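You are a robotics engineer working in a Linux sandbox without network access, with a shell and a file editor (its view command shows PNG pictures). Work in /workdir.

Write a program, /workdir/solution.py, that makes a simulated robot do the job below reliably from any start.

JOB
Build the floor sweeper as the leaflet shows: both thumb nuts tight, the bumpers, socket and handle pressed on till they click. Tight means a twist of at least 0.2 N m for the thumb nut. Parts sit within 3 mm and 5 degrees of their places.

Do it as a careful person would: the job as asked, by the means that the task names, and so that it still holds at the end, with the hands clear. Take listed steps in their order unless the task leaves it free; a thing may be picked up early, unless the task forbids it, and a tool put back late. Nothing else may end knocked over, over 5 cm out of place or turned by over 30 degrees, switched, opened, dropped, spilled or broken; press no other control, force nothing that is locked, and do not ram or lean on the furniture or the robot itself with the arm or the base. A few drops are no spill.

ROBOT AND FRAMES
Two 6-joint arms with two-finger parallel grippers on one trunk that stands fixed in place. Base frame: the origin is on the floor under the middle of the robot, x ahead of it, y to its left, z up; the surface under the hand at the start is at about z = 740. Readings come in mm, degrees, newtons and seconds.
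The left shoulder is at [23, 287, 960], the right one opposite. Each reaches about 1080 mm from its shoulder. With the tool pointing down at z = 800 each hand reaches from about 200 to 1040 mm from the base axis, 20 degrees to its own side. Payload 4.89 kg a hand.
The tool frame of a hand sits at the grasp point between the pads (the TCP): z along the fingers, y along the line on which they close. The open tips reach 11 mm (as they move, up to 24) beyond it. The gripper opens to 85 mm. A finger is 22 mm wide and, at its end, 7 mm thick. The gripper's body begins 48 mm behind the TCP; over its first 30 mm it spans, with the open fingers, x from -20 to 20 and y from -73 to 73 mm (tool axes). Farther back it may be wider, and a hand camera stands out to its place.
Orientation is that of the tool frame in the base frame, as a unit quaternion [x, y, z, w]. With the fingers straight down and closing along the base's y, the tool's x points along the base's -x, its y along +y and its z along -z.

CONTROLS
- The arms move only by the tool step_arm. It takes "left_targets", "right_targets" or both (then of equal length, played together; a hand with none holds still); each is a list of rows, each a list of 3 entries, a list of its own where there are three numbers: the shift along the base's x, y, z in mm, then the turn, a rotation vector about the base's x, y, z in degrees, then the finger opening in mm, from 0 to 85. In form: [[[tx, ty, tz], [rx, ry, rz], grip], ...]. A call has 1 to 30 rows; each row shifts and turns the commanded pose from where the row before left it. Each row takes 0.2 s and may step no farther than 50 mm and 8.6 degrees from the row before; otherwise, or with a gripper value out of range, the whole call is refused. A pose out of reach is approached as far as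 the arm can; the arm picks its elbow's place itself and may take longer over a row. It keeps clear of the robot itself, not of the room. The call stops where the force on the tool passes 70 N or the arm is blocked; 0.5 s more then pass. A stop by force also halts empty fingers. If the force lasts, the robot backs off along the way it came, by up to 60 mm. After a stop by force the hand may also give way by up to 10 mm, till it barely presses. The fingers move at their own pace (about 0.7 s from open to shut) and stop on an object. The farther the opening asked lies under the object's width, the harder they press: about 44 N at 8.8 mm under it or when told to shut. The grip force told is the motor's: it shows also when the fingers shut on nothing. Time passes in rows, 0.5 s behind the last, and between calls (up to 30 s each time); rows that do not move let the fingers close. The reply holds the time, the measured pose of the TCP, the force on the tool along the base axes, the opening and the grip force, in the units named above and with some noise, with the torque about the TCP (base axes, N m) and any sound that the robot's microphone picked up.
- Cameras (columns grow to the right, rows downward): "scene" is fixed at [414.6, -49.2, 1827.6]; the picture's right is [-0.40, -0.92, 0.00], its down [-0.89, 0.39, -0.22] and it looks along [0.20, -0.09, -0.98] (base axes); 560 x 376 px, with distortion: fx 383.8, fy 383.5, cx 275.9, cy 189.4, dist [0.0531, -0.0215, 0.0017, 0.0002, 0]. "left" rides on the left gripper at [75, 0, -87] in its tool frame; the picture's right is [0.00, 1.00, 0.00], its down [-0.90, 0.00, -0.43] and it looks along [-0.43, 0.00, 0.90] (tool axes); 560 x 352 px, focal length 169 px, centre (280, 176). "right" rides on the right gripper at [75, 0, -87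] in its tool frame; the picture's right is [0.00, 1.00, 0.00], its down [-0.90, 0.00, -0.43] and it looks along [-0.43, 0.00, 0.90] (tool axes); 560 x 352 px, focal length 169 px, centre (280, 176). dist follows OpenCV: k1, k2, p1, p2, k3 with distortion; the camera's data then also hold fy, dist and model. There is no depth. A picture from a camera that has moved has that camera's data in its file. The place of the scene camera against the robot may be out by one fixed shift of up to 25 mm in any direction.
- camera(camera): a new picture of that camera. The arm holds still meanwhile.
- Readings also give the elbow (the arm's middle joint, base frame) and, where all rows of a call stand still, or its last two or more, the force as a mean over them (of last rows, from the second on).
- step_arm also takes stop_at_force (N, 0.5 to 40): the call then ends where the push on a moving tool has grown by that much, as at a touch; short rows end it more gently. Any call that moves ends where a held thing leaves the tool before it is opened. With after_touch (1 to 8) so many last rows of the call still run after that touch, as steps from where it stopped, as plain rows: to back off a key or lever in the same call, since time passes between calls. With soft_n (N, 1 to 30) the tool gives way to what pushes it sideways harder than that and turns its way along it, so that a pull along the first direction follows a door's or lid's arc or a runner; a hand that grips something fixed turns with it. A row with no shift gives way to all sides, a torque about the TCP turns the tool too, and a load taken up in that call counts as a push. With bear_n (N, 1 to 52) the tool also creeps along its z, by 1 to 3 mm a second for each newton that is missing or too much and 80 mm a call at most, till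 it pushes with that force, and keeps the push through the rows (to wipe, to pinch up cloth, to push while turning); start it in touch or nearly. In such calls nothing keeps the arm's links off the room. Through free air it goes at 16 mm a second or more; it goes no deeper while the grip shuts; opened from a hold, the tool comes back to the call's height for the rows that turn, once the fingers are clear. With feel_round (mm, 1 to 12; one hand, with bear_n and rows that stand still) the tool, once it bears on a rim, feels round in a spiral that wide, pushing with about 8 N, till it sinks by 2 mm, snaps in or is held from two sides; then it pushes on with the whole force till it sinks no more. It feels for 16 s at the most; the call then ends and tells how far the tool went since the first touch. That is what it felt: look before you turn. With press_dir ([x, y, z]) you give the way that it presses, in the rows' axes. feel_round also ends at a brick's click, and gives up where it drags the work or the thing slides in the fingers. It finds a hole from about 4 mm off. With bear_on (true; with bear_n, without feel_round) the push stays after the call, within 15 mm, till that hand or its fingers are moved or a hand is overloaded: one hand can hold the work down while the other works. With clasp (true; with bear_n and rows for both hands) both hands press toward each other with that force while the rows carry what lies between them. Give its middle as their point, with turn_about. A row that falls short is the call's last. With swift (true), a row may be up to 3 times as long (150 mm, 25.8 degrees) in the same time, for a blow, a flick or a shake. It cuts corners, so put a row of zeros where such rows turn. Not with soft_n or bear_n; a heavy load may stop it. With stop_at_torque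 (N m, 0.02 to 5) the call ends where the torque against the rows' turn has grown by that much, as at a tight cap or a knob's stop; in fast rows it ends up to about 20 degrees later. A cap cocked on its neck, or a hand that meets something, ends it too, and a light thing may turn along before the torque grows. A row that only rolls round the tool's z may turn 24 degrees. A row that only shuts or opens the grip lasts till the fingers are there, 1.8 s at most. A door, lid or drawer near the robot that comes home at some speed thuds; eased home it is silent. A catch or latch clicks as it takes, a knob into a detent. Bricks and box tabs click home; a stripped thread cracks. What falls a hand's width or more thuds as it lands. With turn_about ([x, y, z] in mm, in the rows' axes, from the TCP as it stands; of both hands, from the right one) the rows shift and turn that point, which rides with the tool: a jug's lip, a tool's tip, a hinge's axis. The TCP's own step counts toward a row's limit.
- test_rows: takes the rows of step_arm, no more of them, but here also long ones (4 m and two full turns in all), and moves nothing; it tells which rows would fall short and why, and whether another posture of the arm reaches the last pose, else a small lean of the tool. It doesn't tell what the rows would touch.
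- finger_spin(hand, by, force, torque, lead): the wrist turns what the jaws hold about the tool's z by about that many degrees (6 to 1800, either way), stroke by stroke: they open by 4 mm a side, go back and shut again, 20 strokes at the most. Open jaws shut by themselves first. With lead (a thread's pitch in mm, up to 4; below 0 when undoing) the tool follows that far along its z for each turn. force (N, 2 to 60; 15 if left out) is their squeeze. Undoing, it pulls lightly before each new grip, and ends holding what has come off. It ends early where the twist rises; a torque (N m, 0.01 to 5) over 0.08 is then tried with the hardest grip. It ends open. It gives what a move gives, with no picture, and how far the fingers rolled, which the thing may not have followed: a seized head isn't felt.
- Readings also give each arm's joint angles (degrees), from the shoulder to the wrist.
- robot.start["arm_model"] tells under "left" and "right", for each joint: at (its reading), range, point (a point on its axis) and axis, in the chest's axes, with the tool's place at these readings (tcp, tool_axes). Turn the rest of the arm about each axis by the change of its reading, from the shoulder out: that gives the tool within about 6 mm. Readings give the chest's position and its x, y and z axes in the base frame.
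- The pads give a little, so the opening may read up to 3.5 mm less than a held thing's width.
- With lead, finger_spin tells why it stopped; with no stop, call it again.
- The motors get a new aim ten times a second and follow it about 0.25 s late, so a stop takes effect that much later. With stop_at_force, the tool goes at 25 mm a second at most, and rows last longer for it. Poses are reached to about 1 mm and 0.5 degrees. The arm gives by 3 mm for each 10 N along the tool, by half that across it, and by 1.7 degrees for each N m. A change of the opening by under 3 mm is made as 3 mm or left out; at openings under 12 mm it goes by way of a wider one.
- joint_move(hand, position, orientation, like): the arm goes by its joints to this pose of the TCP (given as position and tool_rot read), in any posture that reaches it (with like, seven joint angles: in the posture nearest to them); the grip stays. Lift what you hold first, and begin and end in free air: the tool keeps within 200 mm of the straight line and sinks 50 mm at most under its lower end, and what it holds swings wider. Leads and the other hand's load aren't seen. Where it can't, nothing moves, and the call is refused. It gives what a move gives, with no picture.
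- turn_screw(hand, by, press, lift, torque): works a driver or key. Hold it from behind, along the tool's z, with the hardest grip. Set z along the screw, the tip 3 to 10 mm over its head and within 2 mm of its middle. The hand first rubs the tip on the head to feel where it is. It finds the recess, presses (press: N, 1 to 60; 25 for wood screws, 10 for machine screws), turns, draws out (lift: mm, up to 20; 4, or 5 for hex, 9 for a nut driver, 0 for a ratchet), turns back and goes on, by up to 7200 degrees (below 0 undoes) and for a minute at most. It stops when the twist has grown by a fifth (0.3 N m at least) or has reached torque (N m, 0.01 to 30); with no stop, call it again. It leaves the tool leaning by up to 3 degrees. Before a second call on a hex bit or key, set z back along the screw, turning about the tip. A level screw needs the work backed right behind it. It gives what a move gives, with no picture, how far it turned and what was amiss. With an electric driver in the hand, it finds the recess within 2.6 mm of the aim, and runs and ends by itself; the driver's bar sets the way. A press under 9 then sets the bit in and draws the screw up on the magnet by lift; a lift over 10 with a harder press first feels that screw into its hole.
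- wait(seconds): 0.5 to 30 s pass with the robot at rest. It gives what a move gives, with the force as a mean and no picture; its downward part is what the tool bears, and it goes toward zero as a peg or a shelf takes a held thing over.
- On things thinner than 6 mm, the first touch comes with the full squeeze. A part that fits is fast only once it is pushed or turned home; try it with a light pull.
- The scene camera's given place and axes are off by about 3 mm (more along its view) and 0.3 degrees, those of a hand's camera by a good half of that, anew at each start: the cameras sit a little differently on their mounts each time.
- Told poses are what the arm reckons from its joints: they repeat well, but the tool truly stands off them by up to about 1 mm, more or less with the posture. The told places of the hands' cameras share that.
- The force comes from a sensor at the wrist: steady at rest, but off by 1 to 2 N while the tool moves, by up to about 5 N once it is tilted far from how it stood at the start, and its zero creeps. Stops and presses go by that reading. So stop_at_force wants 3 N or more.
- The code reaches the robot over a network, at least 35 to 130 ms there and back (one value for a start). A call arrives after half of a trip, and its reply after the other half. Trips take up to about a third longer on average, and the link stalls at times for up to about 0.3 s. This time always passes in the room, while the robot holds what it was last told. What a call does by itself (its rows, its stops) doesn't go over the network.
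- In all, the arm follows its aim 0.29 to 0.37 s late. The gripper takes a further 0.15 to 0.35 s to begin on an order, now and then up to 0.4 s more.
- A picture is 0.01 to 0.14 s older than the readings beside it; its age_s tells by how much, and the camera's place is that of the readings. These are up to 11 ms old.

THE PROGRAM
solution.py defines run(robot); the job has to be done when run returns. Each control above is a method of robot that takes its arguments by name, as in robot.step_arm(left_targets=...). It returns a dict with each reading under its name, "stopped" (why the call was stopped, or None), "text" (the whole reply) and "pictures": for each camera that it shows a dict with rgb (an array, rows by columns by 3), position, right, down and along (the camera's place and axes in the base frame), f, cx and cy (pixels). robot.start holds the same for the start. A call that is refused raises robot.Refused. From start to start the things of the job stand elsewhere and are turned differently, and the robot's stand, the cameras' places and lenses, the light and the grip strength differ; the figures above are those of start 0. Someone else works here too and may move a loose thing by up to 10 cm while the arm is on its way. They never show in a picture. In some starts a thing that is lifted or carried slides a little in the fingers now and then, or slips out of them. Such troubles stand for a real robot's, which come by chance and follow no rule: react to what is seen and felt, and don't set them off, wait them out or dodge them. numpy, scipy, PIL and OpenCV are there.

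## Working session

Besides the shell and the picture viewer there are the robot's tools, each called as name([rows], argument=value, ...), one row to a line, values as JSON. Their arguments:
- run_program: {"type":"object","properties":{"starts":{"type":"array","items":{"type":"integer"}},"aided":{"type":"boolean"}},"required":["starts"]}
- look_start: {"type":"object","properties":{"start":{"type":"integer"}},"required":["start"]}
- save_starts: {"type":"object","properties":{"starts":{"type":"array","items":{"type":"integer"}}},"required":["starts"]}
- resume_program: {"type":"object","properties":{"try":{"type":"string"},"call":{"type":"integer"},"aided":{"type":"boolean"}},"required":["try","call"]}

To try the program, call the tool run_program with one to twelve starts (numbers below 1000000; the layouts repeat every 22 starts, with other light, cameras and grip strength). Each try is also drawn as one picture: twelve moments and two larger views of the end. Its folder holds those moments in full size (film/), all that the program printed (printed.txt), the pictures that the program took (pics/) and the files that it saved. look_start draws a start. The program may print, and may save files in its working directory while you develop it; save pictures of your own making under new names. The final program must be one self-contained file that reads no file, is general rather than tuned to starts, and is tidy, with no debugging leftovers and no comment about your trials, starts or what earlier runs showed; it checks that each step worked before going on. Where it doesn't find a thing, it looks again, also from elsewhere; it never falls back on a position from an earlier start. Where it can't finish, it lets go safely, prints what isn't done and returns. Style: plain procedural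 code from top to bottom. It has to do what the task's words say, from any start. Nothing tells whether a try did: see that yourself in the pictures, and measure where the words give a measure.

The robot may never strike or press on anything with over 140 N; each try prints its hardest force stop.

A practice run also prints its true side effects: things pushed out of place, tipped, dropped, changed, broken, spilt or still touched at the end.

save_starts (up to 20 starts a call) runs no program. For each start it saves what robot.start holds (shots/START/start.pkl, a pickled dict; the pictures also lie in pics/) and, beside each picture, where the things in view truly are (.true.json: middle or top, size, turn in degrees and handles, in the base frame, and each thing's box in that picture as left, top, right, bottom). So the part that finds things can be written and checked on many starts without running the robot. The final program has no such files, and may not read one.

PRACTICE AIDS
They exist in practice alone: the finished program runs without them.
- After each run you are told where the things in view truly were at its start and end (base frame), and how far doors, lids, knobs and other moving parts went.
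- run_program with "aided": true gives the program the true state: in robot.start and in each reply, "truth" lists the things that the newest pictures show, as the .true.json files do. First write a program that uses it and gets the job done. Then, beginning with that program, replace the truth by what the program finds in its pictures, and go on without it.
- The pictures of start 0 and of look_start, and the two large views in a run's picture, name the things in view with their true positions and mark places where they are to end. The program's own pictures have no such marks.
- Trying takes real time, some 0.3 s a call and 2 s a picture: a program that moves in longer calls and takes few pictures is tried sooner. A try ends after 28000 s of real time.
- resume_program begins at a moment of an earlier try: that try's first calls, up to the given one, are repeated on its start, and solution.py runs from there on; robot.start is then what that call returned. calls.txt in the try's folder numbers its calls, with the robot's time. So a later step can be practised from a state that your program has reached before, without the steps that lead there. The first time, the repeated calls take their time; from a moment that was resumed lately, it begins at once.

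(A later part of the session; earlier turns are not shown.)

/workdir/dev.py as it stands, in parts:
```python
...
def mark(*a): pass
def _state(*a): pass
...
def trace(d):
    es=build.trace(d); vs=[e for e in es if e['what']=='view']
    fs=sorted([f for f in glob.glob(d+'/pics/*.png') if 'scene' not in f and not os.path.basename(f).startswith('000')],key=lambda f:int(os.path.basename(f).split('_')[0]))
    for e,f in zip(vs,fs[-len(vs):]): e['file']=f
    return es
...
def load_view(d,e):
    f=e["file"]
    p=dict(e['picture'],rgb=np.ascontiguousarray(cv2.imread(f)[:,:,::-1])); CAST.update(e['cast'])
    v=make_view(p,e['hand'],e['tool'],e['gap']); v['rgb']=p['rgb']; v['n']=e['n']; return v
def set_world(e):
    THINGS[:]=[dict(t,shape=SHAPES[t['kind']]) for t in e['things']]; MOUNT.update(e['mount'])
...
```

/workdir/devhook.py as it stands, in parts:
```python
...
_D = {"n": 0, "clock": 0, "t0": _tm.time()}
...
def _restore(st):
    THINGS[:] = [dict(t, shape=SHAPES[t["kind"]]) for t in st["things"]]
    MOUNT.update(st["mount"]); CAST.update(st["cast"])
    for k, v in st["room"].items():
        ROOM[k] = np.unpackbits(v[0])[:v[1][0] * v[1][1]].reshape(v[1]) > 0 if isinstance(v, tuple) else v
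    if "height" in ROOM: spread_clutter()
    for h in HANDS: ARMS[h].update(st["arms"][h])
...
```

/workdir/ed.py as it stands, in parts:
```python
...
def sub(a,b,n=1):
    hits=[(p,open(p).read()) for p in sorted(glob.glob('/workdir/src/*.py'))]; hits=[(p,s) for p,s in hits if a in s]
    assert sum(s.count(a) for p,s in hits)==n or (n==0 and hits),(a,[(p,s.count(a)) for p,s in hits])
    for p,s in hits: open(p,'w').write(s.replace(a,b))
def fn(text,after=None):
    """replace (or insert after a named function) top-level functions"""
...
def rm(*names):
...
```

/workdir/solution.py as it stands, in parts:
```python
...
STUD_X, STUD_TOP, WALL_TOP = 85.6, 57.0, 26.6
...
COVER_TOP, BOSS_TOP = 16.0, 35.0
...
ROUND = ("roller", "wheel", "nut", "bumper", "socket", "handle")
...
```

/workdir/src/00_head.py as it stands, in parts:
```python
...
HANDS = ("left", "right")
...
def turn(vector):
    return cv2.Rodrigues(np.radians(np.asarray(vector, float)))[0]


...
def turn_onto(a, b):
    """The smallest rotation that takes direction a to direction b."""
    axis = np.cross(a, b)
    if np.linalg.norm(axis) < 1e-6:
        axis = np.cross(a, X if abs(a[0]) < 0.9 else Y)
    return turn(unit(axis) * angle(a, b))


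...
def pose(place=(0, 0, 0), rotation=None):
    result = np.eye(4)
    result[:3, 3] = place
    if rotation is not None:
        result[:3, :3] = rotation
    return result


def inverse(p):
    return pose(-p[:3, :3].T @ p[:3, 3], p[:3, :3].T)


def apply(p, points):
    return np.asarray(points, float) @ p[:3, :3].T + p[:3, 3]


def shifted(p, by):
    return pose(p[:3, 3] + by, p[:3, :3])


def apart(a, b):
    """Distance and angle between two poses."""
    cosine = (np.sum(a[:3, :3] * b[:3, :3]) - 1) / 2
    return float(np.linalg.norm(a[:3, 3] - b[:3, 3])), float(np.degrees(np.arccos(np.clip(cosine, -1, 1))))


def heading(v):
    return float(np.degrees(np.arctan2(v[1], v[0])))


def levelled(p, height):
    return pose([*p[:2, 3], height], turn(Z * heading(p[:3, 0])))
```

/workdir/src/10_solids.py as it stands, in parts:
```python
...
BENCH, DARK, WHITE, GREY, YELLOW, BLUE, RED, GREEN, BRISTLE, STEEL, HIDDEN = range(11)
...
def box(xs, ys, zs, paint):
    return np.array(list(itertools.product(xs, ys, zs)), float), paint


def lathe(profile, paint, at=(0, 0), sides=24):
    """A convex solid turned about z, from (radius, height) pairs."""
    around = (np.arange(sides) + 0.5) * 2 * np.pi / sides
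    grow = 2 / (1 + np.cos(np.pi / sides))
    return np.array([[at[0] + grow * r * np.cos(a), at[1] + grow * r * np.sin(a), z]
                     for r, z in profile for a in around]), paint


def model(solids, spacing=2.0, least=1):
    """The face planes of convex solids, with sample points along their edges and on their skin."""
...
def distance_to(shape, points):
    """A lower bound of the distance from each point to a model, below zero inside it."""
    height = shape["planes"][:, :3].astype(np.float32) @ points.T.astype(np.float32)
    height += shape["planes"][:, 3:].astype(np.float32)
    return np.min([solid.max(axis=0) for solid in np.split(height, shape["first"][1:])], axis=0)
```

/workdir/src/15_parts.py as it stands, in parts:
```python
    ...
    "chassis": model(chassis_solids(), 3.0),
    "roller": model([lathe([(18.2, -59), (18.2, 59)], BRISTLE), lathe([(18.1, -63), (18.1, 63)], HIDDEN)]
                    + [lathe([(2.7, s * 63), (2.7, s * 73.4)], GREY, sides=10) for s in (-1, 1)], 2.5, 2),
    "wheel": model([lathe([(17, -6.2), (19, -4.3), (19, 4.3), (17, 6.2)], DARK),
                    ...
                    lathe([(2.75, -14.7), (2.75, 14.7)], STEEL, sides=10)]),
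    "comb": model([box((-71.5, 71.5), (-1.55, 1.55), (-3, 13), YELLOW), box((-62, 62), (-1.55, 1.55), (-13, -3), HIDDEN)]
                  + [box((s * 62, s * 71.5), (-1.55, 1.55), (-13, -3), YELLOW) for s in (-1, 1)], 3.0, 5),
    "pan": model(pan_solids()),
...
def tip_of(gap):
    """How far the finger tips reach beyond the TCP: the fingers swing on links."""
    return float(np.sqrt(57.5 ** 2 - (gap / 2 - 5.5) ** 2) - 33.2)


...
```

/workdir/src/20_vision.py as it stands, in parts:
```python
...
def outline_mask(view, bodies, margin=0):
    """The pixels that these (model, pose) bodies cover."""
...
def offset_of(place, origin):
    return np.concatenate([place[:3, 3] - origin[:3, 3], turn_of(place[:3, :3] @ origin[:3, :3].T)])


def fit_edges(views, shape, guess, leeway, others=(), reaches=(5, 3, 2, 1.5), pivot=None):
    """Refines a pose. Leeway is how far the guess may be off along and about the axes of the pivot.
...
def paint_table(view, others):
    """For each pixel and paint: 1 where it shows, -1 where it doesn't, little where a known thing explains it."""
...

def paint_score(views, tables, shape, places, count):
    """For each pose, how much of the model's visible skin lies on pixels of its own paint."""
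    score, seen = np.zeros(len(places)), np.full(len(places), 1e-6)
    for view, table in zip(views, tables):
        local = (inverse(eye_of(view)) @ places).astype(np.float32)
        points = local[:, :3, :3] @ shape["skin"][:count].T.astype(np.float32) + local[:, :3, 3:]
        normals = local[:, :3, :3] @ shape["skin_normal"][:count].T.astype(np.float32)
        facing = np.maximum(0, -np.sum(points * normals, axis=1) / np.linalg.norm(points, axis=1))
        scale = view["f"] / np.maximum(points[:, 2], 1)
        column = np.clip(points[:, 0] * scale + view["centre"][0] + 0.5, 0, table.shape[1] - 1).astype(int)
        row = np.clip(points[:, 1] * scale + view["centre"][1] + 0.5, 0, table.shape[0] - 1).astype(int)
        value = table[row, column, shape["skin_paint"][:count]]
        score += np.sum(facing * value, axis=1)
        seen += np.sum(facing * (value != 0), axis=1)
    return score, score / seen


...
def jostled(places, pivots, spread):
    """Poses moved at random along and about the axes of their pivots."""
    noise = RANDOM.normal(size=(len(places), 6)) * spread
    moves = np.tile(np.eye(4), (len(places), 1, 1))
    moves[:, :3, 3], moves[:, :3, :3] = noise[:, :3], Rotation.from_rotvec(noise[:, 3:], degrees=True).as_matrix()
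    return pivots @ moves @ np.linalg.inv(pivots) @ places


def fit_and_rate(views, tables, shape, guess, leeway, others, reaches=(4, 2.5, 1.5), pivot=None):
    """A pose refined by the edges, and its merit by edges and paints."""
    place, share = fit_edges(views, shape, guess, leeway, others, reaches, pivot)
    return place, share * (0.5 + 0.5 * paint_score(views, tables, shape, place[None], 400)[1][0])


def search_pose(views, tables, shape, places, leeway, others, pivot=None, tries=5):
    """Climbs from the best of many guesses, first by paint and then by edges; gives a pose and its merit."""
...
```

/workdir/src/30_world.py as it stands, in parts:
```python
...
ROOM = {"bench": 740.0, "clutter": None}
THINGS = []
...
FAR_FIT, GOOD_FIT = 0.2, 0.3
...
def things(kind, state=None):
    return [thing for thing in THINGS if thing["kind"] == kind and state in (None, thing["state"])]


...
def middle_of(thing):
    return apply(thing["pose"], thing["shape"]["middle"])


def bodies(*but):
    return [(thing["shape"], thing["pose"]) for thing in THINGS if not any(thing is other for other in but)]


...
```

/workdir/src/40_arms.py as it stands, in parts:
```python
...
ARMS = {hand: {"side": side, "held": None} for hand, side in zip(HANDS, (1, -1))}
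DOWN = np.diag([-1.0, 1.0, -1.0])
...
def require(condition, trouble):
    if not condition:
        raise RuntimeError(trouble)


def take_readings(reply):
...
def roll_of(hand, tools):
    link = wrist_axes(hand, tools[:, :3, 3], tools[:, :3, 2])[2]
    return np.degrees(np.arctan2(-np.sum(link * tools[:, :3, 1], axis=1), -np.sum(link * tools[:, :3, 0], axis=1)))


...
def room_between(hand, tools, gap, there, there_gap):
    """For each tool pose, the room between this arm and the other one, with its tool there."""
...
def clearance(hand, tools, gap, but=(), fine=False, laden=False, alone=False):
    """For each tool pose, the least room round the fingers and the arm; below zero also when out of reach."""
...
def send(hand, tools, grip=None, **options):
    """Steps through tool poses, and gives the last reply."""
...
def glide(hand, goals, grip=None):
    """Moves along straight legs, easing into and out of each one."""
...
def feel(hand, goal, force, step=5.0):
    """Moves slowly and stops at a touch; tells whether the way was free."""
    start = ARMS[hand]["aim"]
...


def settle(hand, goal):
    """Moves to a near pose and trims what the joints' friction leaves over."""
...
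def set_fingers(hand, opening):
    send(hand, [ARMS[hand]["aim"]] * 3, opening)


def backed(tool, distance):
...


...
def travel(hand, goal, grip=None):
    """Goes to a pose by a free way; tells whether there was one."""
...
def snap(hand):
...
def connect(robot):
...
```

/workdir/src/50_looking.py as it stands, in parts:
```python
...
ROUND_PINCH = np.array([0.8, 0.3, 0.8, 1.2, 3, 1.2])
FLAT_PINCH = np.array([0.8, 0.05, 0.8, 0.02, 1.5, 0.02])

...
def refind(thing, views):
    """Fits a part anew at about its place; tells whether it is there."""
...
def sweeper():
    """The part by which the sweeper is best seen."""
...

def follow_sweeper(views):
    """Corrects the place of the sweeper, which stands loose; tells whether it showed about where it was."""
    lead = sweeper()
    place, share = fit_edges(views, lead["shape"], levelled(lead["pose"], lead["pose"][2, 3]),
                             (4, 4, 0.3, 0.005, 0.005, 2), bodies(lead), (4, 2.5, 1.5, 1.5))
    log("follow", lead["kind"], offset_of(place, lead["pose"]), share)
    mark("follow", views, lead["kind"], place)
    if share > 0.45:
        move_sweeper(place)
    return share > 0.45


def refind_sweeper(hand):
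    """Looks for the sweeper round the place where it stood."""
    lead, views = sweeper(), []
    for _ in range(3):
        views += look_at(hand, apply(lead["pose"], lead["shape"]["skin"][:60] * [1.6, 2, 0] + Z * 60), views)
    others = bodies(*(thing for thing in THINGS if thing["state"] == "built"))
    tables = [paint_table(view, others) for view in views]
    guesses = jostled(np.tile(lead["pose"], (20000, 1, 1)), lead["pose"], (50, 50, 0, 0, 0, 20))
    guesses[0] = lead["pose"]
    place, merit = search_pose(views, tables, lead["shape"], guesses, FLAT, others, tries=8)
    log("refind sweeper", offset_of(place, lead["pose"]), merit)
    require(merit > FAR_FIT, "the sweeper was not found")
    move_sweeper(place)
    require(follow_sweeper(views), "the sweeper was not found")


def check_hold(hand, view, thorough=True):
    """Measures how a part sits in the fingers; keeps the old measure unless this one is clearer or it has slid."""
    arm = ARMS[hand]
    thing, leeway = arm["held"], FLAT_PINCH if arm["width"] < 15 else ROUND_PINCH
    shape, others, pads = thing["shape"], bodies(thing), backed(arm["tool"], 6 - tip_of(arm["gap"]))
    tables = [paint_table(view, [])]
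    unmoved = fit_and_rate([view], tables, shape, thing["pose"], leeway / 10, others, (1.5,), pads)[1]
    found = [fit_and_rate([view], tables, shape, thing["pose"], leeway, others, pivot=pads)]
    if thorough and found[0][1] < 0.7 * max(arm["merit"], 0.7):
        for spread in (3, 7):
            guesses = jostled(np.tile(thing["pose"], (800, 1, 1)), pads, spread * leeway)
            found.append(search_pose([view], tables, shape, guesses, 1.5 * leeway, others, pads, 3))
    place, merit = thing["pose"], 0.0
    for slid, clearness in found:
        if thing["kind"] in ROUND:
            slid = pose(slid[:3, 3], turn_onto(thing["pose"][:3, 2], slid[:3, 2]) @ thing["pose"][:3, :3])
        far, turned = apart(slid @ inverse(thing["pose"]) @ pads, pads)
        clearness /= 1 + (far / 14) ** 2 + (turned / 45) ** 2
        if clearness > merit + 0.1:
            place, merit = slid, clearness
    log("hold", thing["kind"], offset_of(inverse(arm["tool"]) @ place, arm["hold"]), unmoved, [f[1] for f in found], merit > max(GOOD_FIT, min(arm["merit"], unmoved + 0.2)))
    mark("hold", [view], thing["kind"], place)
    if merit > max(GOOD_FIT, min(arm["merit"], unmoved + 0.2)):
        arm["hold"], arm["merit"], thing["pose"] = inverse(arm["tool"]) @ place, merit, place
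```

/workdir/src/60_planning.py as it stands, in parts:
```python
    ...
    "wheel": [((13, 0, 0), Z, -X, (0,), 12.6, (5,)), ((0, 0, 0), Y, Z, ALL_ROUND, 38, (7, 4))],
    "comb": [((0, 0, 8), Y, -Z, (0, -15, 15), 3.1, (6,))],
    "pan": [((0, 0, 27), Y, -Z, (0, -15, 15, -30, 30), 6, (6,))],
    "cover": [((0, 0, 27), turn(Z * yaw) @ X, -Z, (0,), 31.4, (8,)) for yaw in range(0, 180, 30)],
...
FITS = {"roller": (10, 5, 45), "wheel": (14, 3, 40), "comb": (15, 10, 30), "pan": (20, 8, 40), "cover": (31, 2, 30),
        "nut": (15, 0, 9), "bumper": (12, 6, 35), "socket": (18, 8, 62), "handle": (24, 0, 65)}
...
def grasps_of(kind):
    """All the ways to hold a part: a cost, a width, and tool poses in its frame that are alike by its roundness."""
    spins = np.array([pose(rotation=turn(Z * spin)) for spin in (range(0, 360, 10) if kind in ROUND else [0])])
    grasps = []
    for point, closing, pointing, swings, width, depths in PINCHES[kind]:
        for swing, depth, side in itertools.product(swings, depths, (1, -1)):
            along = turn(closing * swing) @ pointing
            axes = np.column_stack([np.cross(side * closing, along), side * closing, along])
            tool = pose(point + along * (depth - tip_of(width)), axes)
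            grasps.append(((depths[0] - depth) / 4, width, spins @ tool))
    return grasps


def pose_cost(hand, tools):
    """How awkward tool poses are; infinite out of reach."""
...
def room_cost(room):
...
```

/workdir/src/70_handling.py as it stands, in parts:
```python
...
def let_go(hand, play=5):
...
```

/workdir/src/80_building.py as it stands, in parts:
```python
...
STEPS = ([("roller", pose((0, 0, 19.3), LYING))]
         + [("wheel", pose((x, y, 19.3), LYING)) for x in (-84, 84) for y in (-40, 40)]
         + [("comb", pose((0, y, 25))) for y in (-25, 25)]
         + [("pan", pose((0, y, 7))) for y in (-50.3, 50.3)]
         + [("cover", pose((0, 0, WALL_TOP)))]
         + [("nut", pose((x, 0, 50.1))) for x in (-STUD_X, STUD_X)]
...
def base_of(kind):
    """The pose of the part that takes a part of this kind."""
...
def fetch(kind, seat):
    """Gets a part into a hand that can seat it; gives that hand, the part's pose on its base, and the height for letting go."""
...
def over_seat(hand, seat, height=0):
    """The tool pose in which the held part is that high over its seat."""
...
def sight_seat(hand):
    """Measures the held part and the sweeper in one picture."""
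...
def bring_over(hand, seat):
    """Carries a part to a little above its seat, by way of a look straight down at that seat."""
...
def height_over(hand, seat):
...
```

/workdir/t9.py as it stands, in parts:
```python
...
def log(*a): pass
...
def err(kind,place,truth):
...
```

View /workdir/v/a.png

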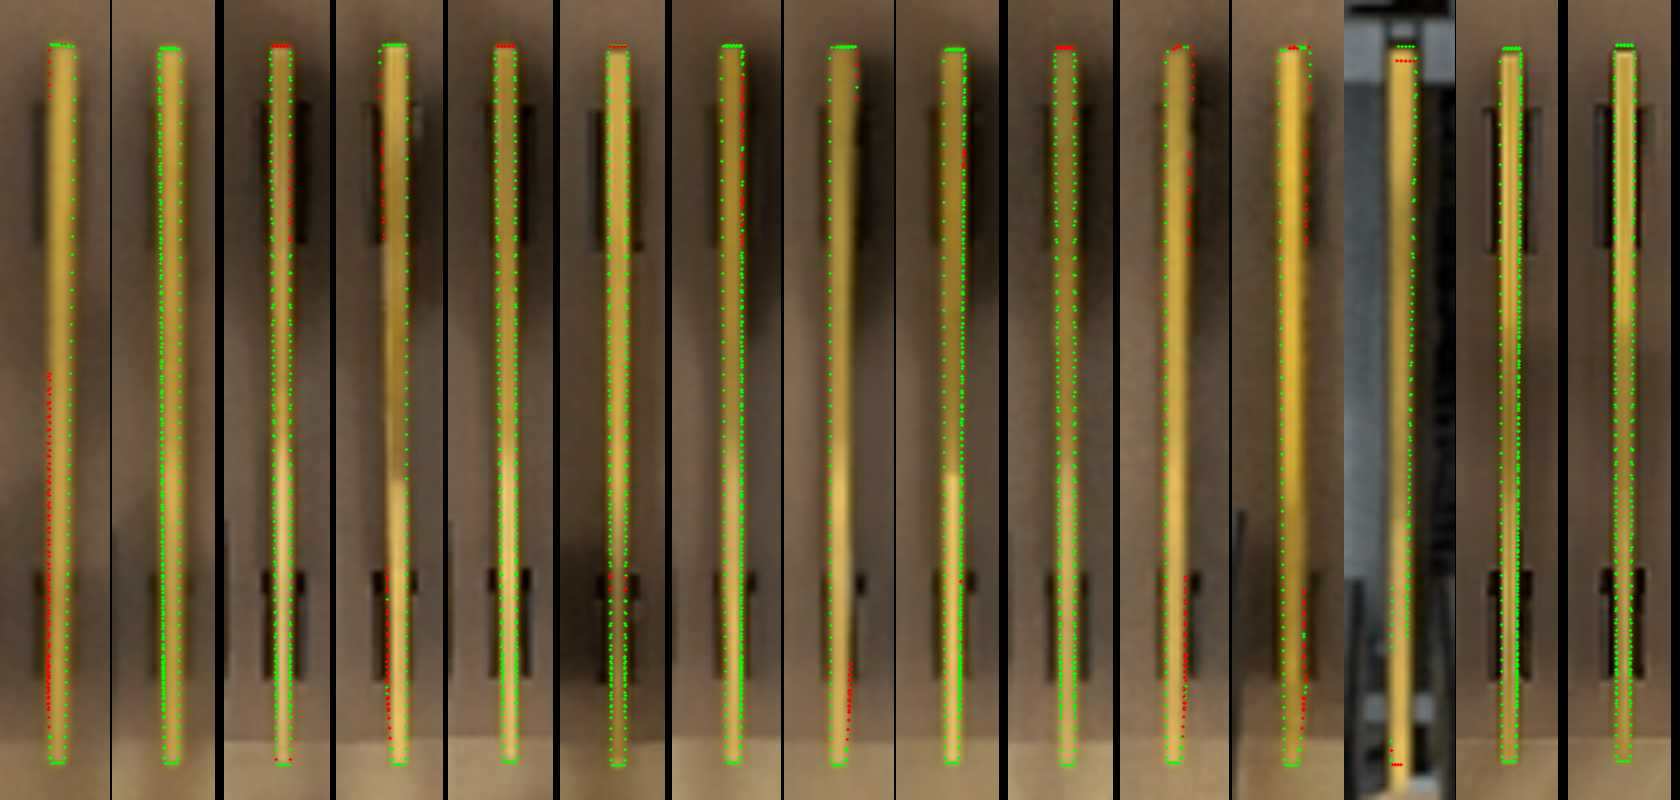

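```bash
cd /workdir && cat > /tmp/p.py <<'EOF'
import sys; sys.path.insert(0,'/workdir')
from ed import *
sub('''model([lathe([(18.2, -59), (18.2, 59)], BRISTLE), lathe([(18.1, -63), (18.1, 63)], HIDDEN)]
                    + [lathe([(2.7, s * 63), (2.7, s * 73.4)], GREY''','''model([lathe([(18.3, -59), (18.3, 59)], BRISTLE), lathe([(18.2, -63), (18.2, 63)], HIDDEN)]
                    + [lathe([(2.6, s * 63), (2.6, s * 73)], GREY''')
sub('''    "comb": model([box((-71.5, 71.5), (-1.55, 1.55), (-3, 13), YELLOW), box((-62, 62), (-1.55, 1.55), (-13, -3), HIDDEN)]
                  + [box((s * 62, s * 71.5), (-1.55, 1.55), (-13, -3), YELLOW) for s in (-1, 1)], 3.0, 5),''',
'''    "comb": model([box((-71.3, 71.3), (-1.5, 1.5), (-3, 13), YELLOW), box((-62, 62), (-1.5, 1.5), (-13, -3), HIDDEN)]
                  + [box((s * 62, s * 71.3), (-1.5, 1.5), (-13, -3), YELLOW) for s in (-1, 1)], 3.0, 5),''')
fn('''
def sunk_in(shape, place, others):
    """The share of a part's skin that would lie well within the bench or other things."""
    points = apply(place, shape["skin"])
    inside = [distance_to(there, apply(inverse(where), points)) < -1.2 for there, where in others
              if BENCH not in there["paint"]]
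    return np.mean(np.any(inside + [points[:, 2] < ROOM["bench"] - 2], axis=0))


def stands_out(views, tables, shape, place):
    """How far the model's paints end where its outline ends."""
    spill, own = [], [paint for paint in range(STEEL) if np.mean(shape["skin_paint"] == paint) > 0.1]
    for view, table in zip(views, tables):
        inside = outline_mask(view, [(shape, place)], 2)
        ring = (cv2.dilate(inside.astype(np.uint8), np.ones((5, 5), np.uint8)) > 0) & ~inside
        spill.extend(table[ring][:, own].max(axis=1) > 0.3)
    return max(0.1, 1 - 2 * np.mean(spill)) if spill else 0.0
''',after='paint_score')
rm('sunk_in')
fn('''
def check_hold(hand, view, thorough=True):
    """Measures how a part sits in the fingers; keeps the old measure unless this one is clearer or it has slid."""
    arm = ARMS[hand]
    thing, pads = arm["held"], backed(arm["tool"], 6 - tip_of(arm["gap"]))
    shape, was, others, tables = thing["shape"], thing["pose"], bodies(thing), [paint_table(view, [])]
    leeway = FLAT_PINCH if arm["width"] < 15 else ROUND_PINCH
    found = [fit_and_rate([view], tables, shape, shifted(was, -Z * sag), leeway / 10, others, (1.5,), pads)
             for sag in (0, 2, 3, 4, 5, 6, 8, 10)]
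    unmoved = found[0][1]
    found.append(fit_and_rate([view], tables, shape, was, leeway, others, pivot=pads))
    if thorough and max(entry[1] for entry in found) < 0.7 * max(arm["merit"], 0.7):
        for spread in (3, 7):
            guesses = jostled(np.tile(was, (800, 1, 1)), pads, spread * leeway)
            found.append(search_pose([view], tables, shape, guesses, 1.5 * leeway, others, pads, 3))
    rated = []
    for place, merit in found:
        if thing["kind"] in ROUND:
            place = pose(place[:3, 3], turn_onto(was[:3, 2], place[:3, 2]) @ was[:3, :3])
        slip = offset_of(place @ inverse(was) @ pads, pads) / [10, 10, 25, 40, 40, 40]
        rated.append((place, merit / (1 + slip @ slip)))
    place, merit = max(rated, key=lambda entry: entry[1])
    log("hold", thing["kind"], offset_of(inverse(arm["tool"]) @ place, arm["hold"]), unmoved, merit, int(np.argmax([e[1] for e in rated])), merit > max(GOOD_FIT, min(arm["merit"], unmoved + 0.15)))
    mark("hold", [view], thing["kind"], place)
    if merit > max(GOOD_FIT, min(arm["merit"], unmoved + 0.15)):
        arm["hold"], arm["merit"], thing["pose"] = inverse(arm["tool"]) @ place, merit, place
''')
EOF
python3 /tmp/p.py; cat > t13.py <<'EOF'
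"""t13.py kinds runs: replay refind, take and hold fits"""
from t9 import *
def one(d):
    out=[]; es=trace(d); V={e['n']:e for e in es if e['what']=='view'}; F=[e for e in es if e['what']=='fit']; cur=None; got=[]
    dev.log=lambda *a: got.append(a)
    for h in HANDS: ARMS[h]['held']=None
    for i,e in enumerate(F):
        kind=e['kind']
        if kind not in kinds or e['tag']=='follow': continue
        set_world(e); views=[load_view(d,V[k]) for k in e['views']]; v=views[-1]; truth=V[e['views'][-1]]['truth']
        th=min(things(kind),key=lambda t:apart(t['pose'],e['place'])[0]); arm=ARMS[v['hand']]
        if e['tag']=='refind':
            ok=refind(th,views); cur=th['pose']; out.append('%s %d %s refind %s %s'%(d[5:],e['n'],kind,err(kind,cur,truth),np.round(got[-1][4],2))); fresh=None; lifted=True
        elif e['tag']=='take':
            th['pose']=cur; p,m=fit_and_rate([v],[paint_table(v,[])],th['shape'],cur,(.7,.7,.4,.6,.6,.6),bodies(th),(3,2,1.5))
            if m>.2: cur=p
            out.append('     %d take %s m %.2f'%(e['n'],err(kind,cur,truth),m)); fresh=True; cnt=0
        elif e['tag']=='hold':
            cnt+=1
            if cnt>4: continue
            arm.update(tool=v['tool'],gap=v['gap'],held=th,width=v['gap']+.4)
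            if fresh: arm.update(hold=inverse(v['tool'])@shifted(cur,Z*30*lifted),merit=0.); fresh=False; lifted=False
            th['pose']=v['tool']@arm['hold']; e0=err(kind,th['pose'],truth); t0=time.time()
            check_hold(v['hand'],v,cnt<3); cur=th['pose']; g=got[-1]
            out.append('     %d hold %s  %.2f %.2f %d %s'%(e['n'],e0,g[3],g[4],g[5],'-> '+err(kind,cur,truth)+' %s'%g[2].round(1) if g[6] else ''))
    return out
if __name__=='__main__':
    with mp.Pool(2) as P:
        for o in P.imap(one,[d for p in pat for d in sorted(glob.glob('runs/'+p))]):
            for s in o: print(' '.join(s.split()))
EOF
python3 t13.py roller,comb,pan 010_start{12,19,20,5}
```

```text
010_start12 55 roller refind 0.3 0.2 0.2 tilt 90.0/0 [0.65 0.65 0.72]
57 take 0.6 0.2 -0.1 tilt 89.9/0 m 0.79
65 hold 0.6 0.2 -0.1 tilt 89.9/0 0.56 0.77 8 -> 0.7 0.7 -0.1 tilt 89.6/0 [ 0. -0.4 -0. 0. 0.3 -0.1]
67 hold 0.2 0.4 0.1 tilt 83.8/7 0.75 0.76 8
70 hold 0.3 -0.2 -1.3 tilt 90.0/3 0.48 0.59 8
76 hold -0.3 -0.2 -2.8 tilt 89.2/10 0.42 0.51 8
010_start12 346 comb refind 0.4 0.4 0.1 tilt 0.0/0 [0.77 0.78 0.93]
348 take 0.2 0.4 0.2 tilt 0.4/0 m 0.65
356 hold 0.2 0.4 -0.8 tilt 0.4/1 0.59 0.71 8 -> 0.3 0.4 -0.8 tilt 0.9/1 [-0.1 -0. 0. -0. -0.7 -0. ]
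358 hold 0.2 0.5 -0.2 tilt 2.0/0 0.54 0.54 0
361 hold 0.3 -0.4 -0.8 tilt 2.0/0 0.56 0.58 8
010_start12 377 comb refind -0.6 -0.3 0.0 tilt 0.0/0 [0.8 0.9 0.92]
379 take -0.4 -0.1 0.1 tilt 0.5/0 m 0.95
387 hold -0.4 -0.1 0.1 tilt 0.5/1 0.57 0.65 8 -> -0.0 -0.1 0.0 tilt 0.5/1 [ 0.4 -0. 0.1 -0. 0.1 -0. ]
389 hold 1.1 0.6 0.3 tilt 18.1/18 0.46 0.52 8
392 hold 0.2 0.0 0.7 tilt 18.1/18 0.39 0.49 8
399 hold 1.1 0.6 0.5 tilt 22.0/22 0.50 0.65 8 -> 0.9 0.6 0.4 tilt 21.5/22 [-0.3 -0. 0. -0. -0.4 -0. ]
010_start12 416 pan refind 1.0 0.3 -0.3 tilt 0.0/0 [0.82 0.82 0.88]
418 take 0.8 0.3 -0.3 tilt 0.6/0 m 0.86
426 hold 0.8 0.3 -1.3 tilt 0.6/8 0.68 0.71 8 -> 1.4 0.1 -0.1 tilt 1.8/8 [ 1. 0. -1.2 -0. 1.3 0. ]
429 hold 0.6 -0.5 -0.1 tilt 8.2/1 0.70 0.75 8 -> -0.1 -0.5 0.3 tilt 8.1/1 [-0.7 -0. -0.4 0. -0.2 -0. ]
432 hold 0.1 -0.6 0.8 tilt 8.3/1 0.54 0.67 8
010_start12 447 pan refind 0.4 -0.5 -0.2 tilt 0.0/0 [0.46 0.51 0.97]
450 take 0.2 -0.4 -0.5 tilt 0.4/0 m 0.87
456 hold -0.3 -1.3 -0.5 tilt 0.4/0 0.75 0.82 8 -> -0.4 -1.3 -0.6 tilt 0.9/0 [-0. -0. 0.1 0. 0.5 -0. ]
458 hold -0.6 -0.4 4.0 tilt 0.2/1 0.58 0.80 3 -> -0.6 -0.4 0.0 tilt 0.2/1 [ 0.1 -0. 4. -0. 0. 0. ]
461 hold -0.1 -0.8 4.4 tilt 0.2/1 0.40 0.61 4 -> -0.1 -0.8 -0.6 tilt 0.2/1 [ 0.1 -0. 5. -0. -0. 0. ]
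467 hold -0.4 0.0 -0.9 tilt 0.3/0 0.64 0.68 8 -> -0.6 0.0 -0.0 tilt 0.3/0 [-0.4 0. -0.9 -0. -0.3 0. ]
010_start12 476 pan refind -0.2 -0.6 -0.5 tilt 0.4/0 [0.62 0.67 0.13]
478 take -0.8 -0.5 -0.5 tilt 0.5/0 m 0.67
486 hold -0.8 -0.5 0.5 tilt 0.5/0 0.61 0.62 8 -> 0.1 -0.5 0.4 tilt 0.3/0 [ 0.9 0. 0.1 -0. 0.4 0. ]
488 hold -0.2 -1.0 0.3 tilt 0.8/0 0.64 0.74 8 -> 0.2 -1.0 -0.2 tilt 0.9/0 [ 0.6 -0. 0.5 0. 0.5 -0. ]
491 hold 0.8 -0.4 -0.8 tilt 0.6/1 0.67 0.71 8
010_start19 53 roller refind -0.1 -0.0 0.0 tilt 85.4/5 [0.75 0.76 0.39]
56 take -0.1 -0.6 0.1 tilt 85.7/5 m 0.77
64 hold -0.1 -0.6 1.1 tilt 85.7/5 0.64 0.77 8 -> 0.0 -0.2 1.5 tilt 85.9/5 [ 0.1 -0.4 -0.4 -0. 0.2 0. ]
66 hold 0.4 -0.2 1.6 tilt 85.4/5 0.61 0.63 8
69 hold -0.5 0.1 1.2 tilt 89.5/1 0.52 0.63 8
010_start19 241 comb refind -0.2 -0.1 0.0 tilt 0.0/0 [0.9 0.91 1.01]
243 take -0.3 -0.4 0.0 tilt 0.2/0 m 0.52
010_start19 247 comb refind -0.5 0.2 -0.0 tilt 0.0/0 [0.91 0.91 1. ]
249 take -0.5 0.0 -0.0 tilt 0.2/0 m 0.71
010_start19 253 comb refind -0.1 0.0 0.3 tilt 0.0/0 [0.89 0.9 0.98]
255 take -0.2 0.0 0.3 tilt 0.2/0 m 0.74
263 hold -0.1 -1.0 0.3 tilt 0.2/0 0.36 0.67 9 -> -0.2 -0.4 -11.4 tilt 0.7/0 [ 0.1 0.4 11.7 0. -0.8 -0.1]
265 hold -2.7 -0.2 -10.9 tilt 11.3/12 0.81 0.81 0 -> -2.8 -0.2 -10.9 tilt 11.3/12 [ 0. -0. -0. 0. 0. -0.]
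268 hold -2.6 -0.5 -10.7 tilt 11.3/12 0.63 0.87 8 -> -1.9 -0.5 -10.7 tilt 10.9/12 [-0.6 -0. -0.1 0. -0.4 -0. ]
010_start19 284 comb refind -0.1 0.2 0.0 tilt 0.0/0 [0.84 0.83 1.02]
286 take 0.1 0.2 0.1 tilt 0.1/0 m 0.73
294 hold 1.2 -0.6 0.1 tilt 0.1/0 0.92 0.93 8 -> -0.0 -0.6 0.3 tilt 1.0/0 [-1.2 -0. -0.1 -0. -0.8 -0. ]
297 hold -0.6 0.3 0.5 tilt 0.6/0 0.85 0.87 8
300 hold -1.1 0.1 0.3 tilt 0.6/0 0.71 0.78 8
010_start19 319 pan refind -0.6 0.2 -0.1 tilt 0.0/0 [0.79 0.79 0.88]
321 take -0.7 0.2 -0.2 tilt 0.3/0 m 0.87
329 hold -0.7 0.2 -0.2 tilt 0.3/0 0.81 0.81 8 -> -0.5 0.2 -0.1 tilt 0.2/0 [ 0.2 -0. -0.1 0. -0.1 -0. ]
331 hold -0.3 0.1 1.0 tilt 0.4/0 0.71 0.75 8
334 hold 0.3 -0.2 0.7 tilt 0.4/0 0.68 0.69 8
010_start19 349 pan refind 0.5 0.1 0.1 tilt 0.0/0 [0.82 0.84 0.94]
351 take 0.4 -0.4 -0.1 tilt 0.1/0 m 0.81
359 hold 0.4 -0.4 -0.1 tilt 0.1/0 0.79 0.80 8 -> 0.4 -0.4 0.4 tilt 0.1/0 [-0. -0. -0.5 0. 0.1 -0. ]
361 hold -0.1 0.2 0.0 tilt 1.0/1 0.80 0.84 8 -> 0.1 0.2 0.1 tilt 1.0/1 [-0.2 0. -0.1 -0. -0.1 -0. ]
364 hold -0.1 -0.5 0.2 tilt 0.8/0 0.61 0.66 8
010_start20 53 roller refind -0.4 0.3 0.3 tilt 90.0/0 [0.71 0.71 0.8 ]
57 take 0.5 0.4 0.1 tilt 90.0/0 m 0.77
63 hold 0.5 0.4 0.1 tilt 90.0/0 0.66 0.75 8 -> 0.8 0.2 0.0 tilt 89.9/0 [-0.3 -0.2 0. 0. 0.1 0.1]
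65 hold 0.4 0.2 1.1 tilt 87.1/3 0.79 0.81 8 -> 0.2 0.1 0.9 tilt 87.3/3 [ 0.1 -0.1 0.2 0. 0.2 0. ]
68 hold 1.0 -0.1 0.7 tilt 89.7/2 0.51 0.68 8 -> 0.9 -0.2 0.9 tilt 88.8/2 [ 0.2 -0.2 -0.2 -0. 1.5 -0.1]
010_start20 259 comb refind -0.0 0.4 0.2 tilt 0.0/0 [0.82 0.81 0.96]
261 take -0.2 0.1 0.2 tilt 0.1/0 m 0.87
269 hold -0.2 0.1 1.2 tilt 0.1/1 0.77 0.85 8 -> 0.1 0.2 1.2 tilt 0.3/1 [ 0.3 -0. -0. 0. 0.4 -0. ]
271 hold 0.3 -0.1 1.4 tilt 10.2/10 0.64 0.75 8
274 hold -0.4 -0.1 1.2 tilt 10.1/10 0.65 0.72 8
010_start20 289 comb refind 0.2 -0.5 0.1 tilt 0.0/0 [0.76 0.76 0.9 ]
291 take -0.1 -0.5 0.1 tilt 0.2/0 m 0.73
010_start20 295 comb refind 0.5 -0.3 0.2 tilt 0.0/0 [0.9 0.9 1.01]
297 take 0.4 -0.1 0.2 tilt 0.2/0 m 0.94
305 hold 0.4 -0.1 0.2 tilt 0.2/1 0.51 0.70 8 -> -0.3 -0.1 0.4 tilt 0.2/1 [ 0.7 -0. -0.1 0. 0.1 -0. ]
307 hold -0.4 -0.0 0.1 tilt 14.3/14 0.58 0.59 8
310 hold 0.2 0.3 0.4 tilt 14.3/14 0.59 0.66 8
010_start20 328 comb refind 1.0 0.4 1.5 tilt 10.2/10 [0.34 0.44 0.19]
010_start5 53 roller refind 0.3 -0.1 0.3 tilt 90.0/0 [0.71 0.71 0.78]
55 take 0.3 0.2 0.1 tilt 89.9/0 m 0.78
63 hold 0.3 0.2 -0.9 tilt 89.9/0 0.57 0.74 8 -> -0.2 0.0 -0.9 tilt 88.6/0 [ 0.5 -0.2 0. 0. 1.3 -0.2]
66 hold 0.8 0.6 -0.0 tilt 80.1/14 0.51 0.65 8
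69 hold 0.4 0.3 -0.7 tilt 88.8/2 0.37 0.52 8
010_start5 253 comb refind -0.2 0.2 -0.1 tilt 0.0/0 [0.91 0.91 1.02]
255 take -0.2 0.4 0.0 tilt 0.1/0 m 0.57
010_start5 260 comb refind 0.0 -0.4 -0.1 tilt 0.0/0 [0.89 0.76 0.98]
262 take 0.0 -0.4 0.0 tilt 0.3/0 m 0.62
270 hold 0.0 -0.4 -1.0 tilt 0.3/3 0.57 0.72 8 -> 0.1 -0.3 -0.9 tilt 1.0/3 [-0.1 0. -0.1 0. -0.8 0. ]
272 hold 0.5 0.7 -1.4 tilt 3.8/1 0.41 0.49 3
275 hold 0.1 0.9 -0.9 tilt 3.8/1 0.45 0.51 8
010_start5 289 comb refind 0.4 0.1 -0.2 tilt 0.0/0 [0.9 0.91 1.02]
292 take 0.8 0.0 -0.1 tilt 0.2/0 m 0.73
300 hold 0.8 -1.0 -0.1 tilt 0.2/3 0.44 0.61 8 -> 0.3 -1.0 -0.1 tilt 0.6/3 [-0.5 0. -0. 0. -0.5 0. ]
303 hold -0.1 -0.9 -0.2 tilt 3.8/2 0.46 0.53 8
307 hold 0.0 -1.2 0.2 tilt 3.8/2 0.41 0.50 8
010_start5 324 comb refind 0.1 0.0 -0.0 tilt 4.8/5 [0.64 0.64 0.06]
328 take 0.8 -0.2 -0.0 tilt 4.8/5 m 0.89
010_start5 333 comb refind 0.9 -0.8 0.8 tilt 6.4/5 [0.66 0.69 0.3 ]
```

```bash
cd /workdir && cat > /tmp/p.py <<'EOF'
import sys; sys.path.insert(0,'/workdir')
from ed import *
sub('''FLAT_PINCH = np.array([0.8, 0.05, 0.8, 0.02, 1.5, 0.02])''','''FLAT_PINCH = np.array([0.8, 0.25, 0.8, 0.02, 1.5, 0.1])''')
sub('''    found = [fit_and_rate([view], tables, shape, shifted(was, -Z * sag), leeway / 10, others, (1.5,), pads)
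             for sag in (0, 2, 3, 4, 5, 6, 8, 10)]
    unmoved = found[0][1]
    found.append(fit_and_rate([view], tables, shape, was, leeway, others, pivot=pads))
    if thorough and max(entry[1] for entry in found) < 0.7 * max(arm["merit"], 0.7):''',
'''    unmoved = fit_and_rate([view], tables, shape, was, leeway / 10, others, (1.5,), pads)[1]
    found = [fit_and_rate([view], tables, shape, was, leeway, others, pivot=pads)]
    for sag in (2, 3.5, 5, 6.5, 8, 10):
        place, merit = fit_and_rate([view], tables, shape, shifted(was, -Z * sag), leeway / 5, others, (1.5,), pads)
        found.append((place, merit + (0.05 if merit > unmoved + 0.2 else -0.1)))
    if thorough and max(entry[1] for entry in found) < 0.65 * max(arm["merit"], 0.7):''')
sub('''            found.append(search_pose([view], tables, shape, guesses, 1.5 * leeway, others, pads, 3))''',
'''            place, merit = search_pose([view], tables, shape, guesses, 1.5 * leeway, others, pads, 3)
            found.append((place, merit - 0.1))''')
fn('''
def follow_sweeper(views):
    """Corrects the place of the sweeper, which stands loose; tells whether it showed about where it was."""
    lead, chassis = sweeper(), things("chassis")[0]
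    place, share = fit_edges(views, lead["shape"], lead["pose"], (4, 4, 0.3, 0.005, 0.005, 2), bodies(lead),
                             (4, 2.5, 1.5, 1.5))
    log("follow", lead["kind"], offset_of(place, lead["pose"]), share)
    mark("follow", views, lead["kind"], place)
    if share < 0.45:
        return False
    move_sweeper(place)
    if lead is not chassis:
        place, share = fit_edges(views, chassis["shape"], chassis["pose"], (0.5, 0.5, 0.2, 0.005, 0.005, 0.3),
                                 bodies(chassis), (2.5, 1.5))
        log("  under", offset_of(place, chassis["pose"]), share)
        mark("under", views, "chassis", place)
        if share > 0.45:
            chassis["pose"] = levelled(place, ROOM["bench"])
    return True


def move_sweeper(place):
    move = levelled(place, sweeper()["pose"][2, 3]) @ inverse(sweeper()["pose"])
    for thing in THINGS:
        if thing["state"] == "built":
            thing["pose"] = move @ thing["pose"]
''')
sub('''    "comb": [((0, 0, 8), Y, -Z, (0, -15, 15), 3.1, (6,))],
    "pan": [((0, 0, 27), Y, -Z, (0, -15, 15, -30, 30), 6, (6,))],''',
'''    "comb": [((0, 0, 8), Y, -Z, (0, -15, 15), 3.1, (4, 0.5))]
            + [((x, 0, 0), Z, Y, (0, 180), 26, (0.7,)) for x in (-42, 42)],
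    "pan": [((0, 0, 27), Y, -Z, (0, -15, 15, -30, 30), 6, (8, 4))]
           + [((x, y, 10), Z, -Y * np.sign(y), (0,), 20, (6,)) for x in (-42, 42) for y in (-13, 13)]
           + [((0, 0, 8), Y, Z, (0,), 34.4, (5,))],''')
sub('''            grasps.append(((depths[0] - depth) / 4, width, spins @ tool))''','''            grasps.append(((depths[0] - depth) / 4 + abs(swing) / 10 * (kind not in ROUND), width, spins @ tool))''')
EOF
python3 /tmp/p.py; python3 - <<'EOF'
import json,glob,numpy as np,pickle
for s in range(22):
    T=json.load(open(glob.glob(f'/workdir/shots/{s}/**/*scene*.true.json',recursive=True)[0]))
    T=T if isinstance(T,list) else T['things']
    ch=[t for t in T if 'chassis' in t['name']]; rk=[t for t in T if 'holder' in t['name'] and t['centre'][2]>753]; h=[t for t in T if 'telesc' in t['name']]
    if ch and h:
        c=ch[0]; a=np.radians(c['yaw']); d=min(np.linalg.norm(np.array(c['centre'][:2])+k*85.6*np.array([np.cos(a),np.sin(a)])-h[0]['centre'][:2]) for k in(-1,1))
        print(s,c['centre'],c['yaw'],h[0]['centre'],round(d),end=' | ')
    else: print(s,[c['centre'] for c in ch],[ (c['centre'],c['yaw']) for c in rk],end=' | ')
EOF
```

```text
0 [[628.0, -84.0, 768.0]] [] | 1 [[605.0, 62.0, 768.0]] [] | 2 [[645.0, -90.0, 768.0]] [] | 3 [[646.0, 53.0, 768.0]] [] | 4 [[572.0, 119.0, 768.0]] [] | 5 [[581.0, 90.0, 768.0]] [] | 6 [[667.0, -77.0, 768.0]] [] | 7 [[587.0, -75.0, 768.0]] [] | 8 [[606.0, -20.0, 768.0]] [] | 9 [[643.0, -86.0, 768.0]] [] | 10 [[552.0, 87.0, 768.0]] [] | 11 [[579.0, -46.0, 768.0]] [] | 12 [[530.0, -28.0, 768.0]] [] | 13 [[552.0, 65.0, 768.0]] [] | 14 [[517.0, 93.0, 768.0]] [] | 15 [[695.0, 10.0, 768.0]] [] | 16 [[650.0, 67.0, 768.0]] [] | 17 [[641.0, -55.0, 768.0]] [] | 18 [[586.0, 54.0, 768.0]] [] | 19 [[645.0, 60.0, 768.0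]] [] | 20 [[483.0, 83.0, 768.0]] [] | 21 [[494.0, 17.0, 768.0]] [] | 
```

```bash
cd /workdir && cat > /tmp/p.py <<'EOF'
import sys; sys.path.insert(0,'/workdir')
from ed import *
rm('touch_top')
fn('''
def touch(hand, thing, spot, leans=(0, 15, 30), sweep=()):
    """Sets the shut fingers on a spot on top of a part, clear of a sweep of the other hand; gives how much too high it is."""
    arm = ARMS[hand]
    turns = list(itertools.product(heading(sweeper()["pose"][:3, 0]) + np.arange(0, 360, 30), np.union1d(leans, np.negative(leans))))
    tools = np.array([pose(spot + Z * 11 * abs(np.sin(np.radians(lean))), turn(Z * yaw) @ turn(Y * lean) @ DOWN)
                      for yaw, lean in turns]) @ pose(-Z * tip_of(0))
    costs = pose_cost(hand, tools) + np.abs(roll_of(hand, tools) - roll_of(hand, arm["tool"][None])) / 200
    for there in sweep:
        costs += room_cost(room_between(hand, tools, 0, there, 45) / 4 - 2)
    free = (tools[k] for k in np.argsort(costs + np.abs(turns)[:, 1] / 10)
            if costs[k] < np.inf and clearance(hand, tools[k:k + 1], 0, [thing], fine=True)[0] > 0.4)
    tool = next((tool for tool in itertools.islice(free, 3) if travel(hand, shifted(tool, Z * 18), 0)), None)
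    require(tool is not None, f"no way leads to the top of the {thing['kind']}")
    if arm["gap"] > 1:
        set_fingers(hand, 0)
    feel(hand, shifted(tool, -Z * 8), 4, 2.5)
    return arm["tool"][2, 3] - tool[2, 3]


def top_of(thing):
    return np.append(middle_of(thing)[:2], apply(thing["pose"], thing["shape"]["corners"])[:, 2].max())


def lift(hand, height):
    glide(hand, [shifted(ARMS[hand]["aim"], Z * height)])
''',after='seat_error')
EOF
python3 /tmp/p.py; cat > e5.py <<'EOF'
def tr(hand,*names):
    snap(hand)
    for t in _D.get("truth") or []:
        if any(n in t["name"] for n in names) and np.hypot(t["centre"][0]-602,t["centre"][1]+20)<170: log("TRUTH", t["name"], t["centre"], t["yaw"], t["tilt"], t["size"])
def devrun(robot):
    connect(robot); _restore(_ST)
    for h in HANDS: ARMS[h]["aim"] = ARMS[h]["tool"]
    nut = min(things("nut"), key=lambda t: t["pose"][0, 3]); nut["state"] = "built"; nut["pose"] = base_of("nut") @ STEPS[10][1]
    dz = 740 - base_of("nut")[2, 3]
    for t in THINGS:
        if t["state"] == "built": t["pose"] = shifted(t["pose"], Z * dz)
    ARMS["left"]["grip"] = 39
    try:
        sweep = [ARMS["left"]["tool"] @ pose(rotation=turn(Z * a)) for a in range(0, 360, 30)]
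        cover = sweeper()
        log("steady", touch("right", cover, apply(base_of("nut"), (60, 40, WALL_TOP + COVER_TOP)), (0, 15, 30, 45), sweep), ARMS["right"]["tool"][:3, 2])
        send("right", [ARMS["right"]["aim"]] * 5, bear_n=20, bear_on=True, press_dir=[0, 0, -1])
        tr("right", "chassis"); send("right", [ARMS["right"]["aim"]] * 3)
        lift("right", 40)
    except Exception as e: log("ERR", _tb.format_exc())
    lift("left", 40)
    for kind, seat in STEPS[12:]:
      try:
        hand, seat, rise = fetch(kind, seat)
        thing = ARMS[hand]["held"]; entry = FITS[kind][0]
        bring_over(hand, seat)
        feel(hand, over_seat(hand, seat, entry + 8), 5)
        sight_seat(hand)
        settle(hand, over_seat(hand, seat, entry + 5))
        tr(hand, kind, "chassis"); log("est", middle_of(thing))
        _state("over")
        feel(hand, over_seat(hand, seat, rise - 1), 5, 2)
        log("height", height_over(hand, seat)); tr(hand, kind, "chassis")
        if height_over(hand, seat) > entry - 4:
            send(hand, [ARMS[hand]["aim"]] * 3, bear_n=8, feel_round=3, press_dir=[0, 0, -1])
            log("height", height_over(hand, seat)); tr(hand, kind, "chassis")
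        let_go(hand, 10)
        glide(hand, [backed(ARMS[hand]["aim"], 35)]); tr(hand, kind, "chassis")
        _state("laid")
        log("proud", touch(hand, thing, top_of(thing)), ARMS[hand]["tool"][2, 3] - tip_of(0))
        for k in range(9):
            r = take_readings(robot.step_arm(**{hand + "_targets": [[[0, 0, -1], [0, 0, 0], 0]] * 2 + [[[0, 0, 0], [0, 0, 0], 0]] * 2}))
            log({a: b for a, b in r.items() if not a.startswith(("left", "right", "chest", "text", "pict", "truth", "clock"))})
            if k % 4 == 0: tr(hand, kind, "chassis")
            if ARMS[hand]["force"][2] > 46: break
        take_readings(robot.step_arm(**{hand + "_targets": [[[0, 0, 10], [0, 0, 0], 0]] * 5}))
        tr(hand, kind, "chassis")
        thing["pose"] = base_of(kind) @ seat; thing["state"] = "built"
        _state("done")
      except Exception as e:
        log("ERR", _tb.format_exc())
        if any(a["held"] for a in ARMS.values()): break
EOF
python3 build.py dev e5.py 011_start8 43
```

```text
1965 lines
```

resume_program(try="011_start8", call=476, aided=true)

```text
start 8: the program ran to its end; ended at 1399 s after 113 calls; force stops 0; side effects: fs socket is still touched; picture: runs/012_start8/film.png
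truly, at the start (base frame, mm): sweeper chassis middle [606.0, -20.0, 768.0], turned 179.0 degrees; brush roller middle [642.0, -184.0, 758.0], turned -154.0 degrees; drive wheel middle [736.0, -200.0, 769.0], turned -66.0 degrees; drive wheel middle [543.0, -279.0, 757.0], turned 21.0 degrees; drive wheel middle [1011.0, -239.0, 755.0], turned -71.0 degrees; drive wheel middle [959.0, -325.0, 754.0], turned -86.0 degrees; brush comb middle [661.0, -294.0, 761.0], turned -66.0 degrees; dust pan middle [825.0, 233.0, 756.0], turned -79.0 degrees; brush comb middle [704.0, -275.0, 761.0], turned -66.0 degrees; dust pan middle [951.0, 362.0, 756.0], turned 140.0 degrees; sweeper cover middle [618.0, 229.0, 757.0], turned 43.0 degrees; thumb nut middle [908.0, 150.0, 752.0], turned 61.0 degrees; corner bumper middle [948.0, 257.0, 747.0], turned -14.0 degrees; thumb nut middle [782.0, 129.0, 747.0], turned 175.0 degrees; corner bumper middle [816.0, -44.0, 747.0], turned -36.0 degrees; handle socket middle [809.0, 55.0, 752.0], turned -155.0 degrees
truly, at the end (base frame, mm): sweeper chassis middle [603.0, -20.0, 768.0], turned 179.0 degrees; drive wheel middle [688.0, 19.0, 759.0], turned 179.0 degrees; sweeper cover middle [602.0, -20.0, 783.0], turned -1.0 degrees; thumb nut middle [908.0, 150.0, 752.0], turned 61.0 degrees; corner bumper middle [487.0, 46.0, 757.0], turned -11.0 degrees; thumb nut middle [688.0, -20.0, 790.0], turned -155.0 degrees; corner bumper middle [719.0, 43.0, 757.0], turned -52.0 degrees; handle socket middle [809.0, 55.0, 783.0], turned -65.0 degrees; telescopic handle middle [840.0, -286.0, 853.0], turned -66.0 degrees; sweeper parts holder middle [894.0, 18.0, 750.0], turned -86.0 degrees; sweeper leaflet middle [1076.0, -10.0,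 873.0], turned -86.0 degrees; sweeper parts holder middle [711.0, -272.0, 756.0], turned -66.0 degrees
calls 113 clock 1399.3 real 809 cpu 32
```

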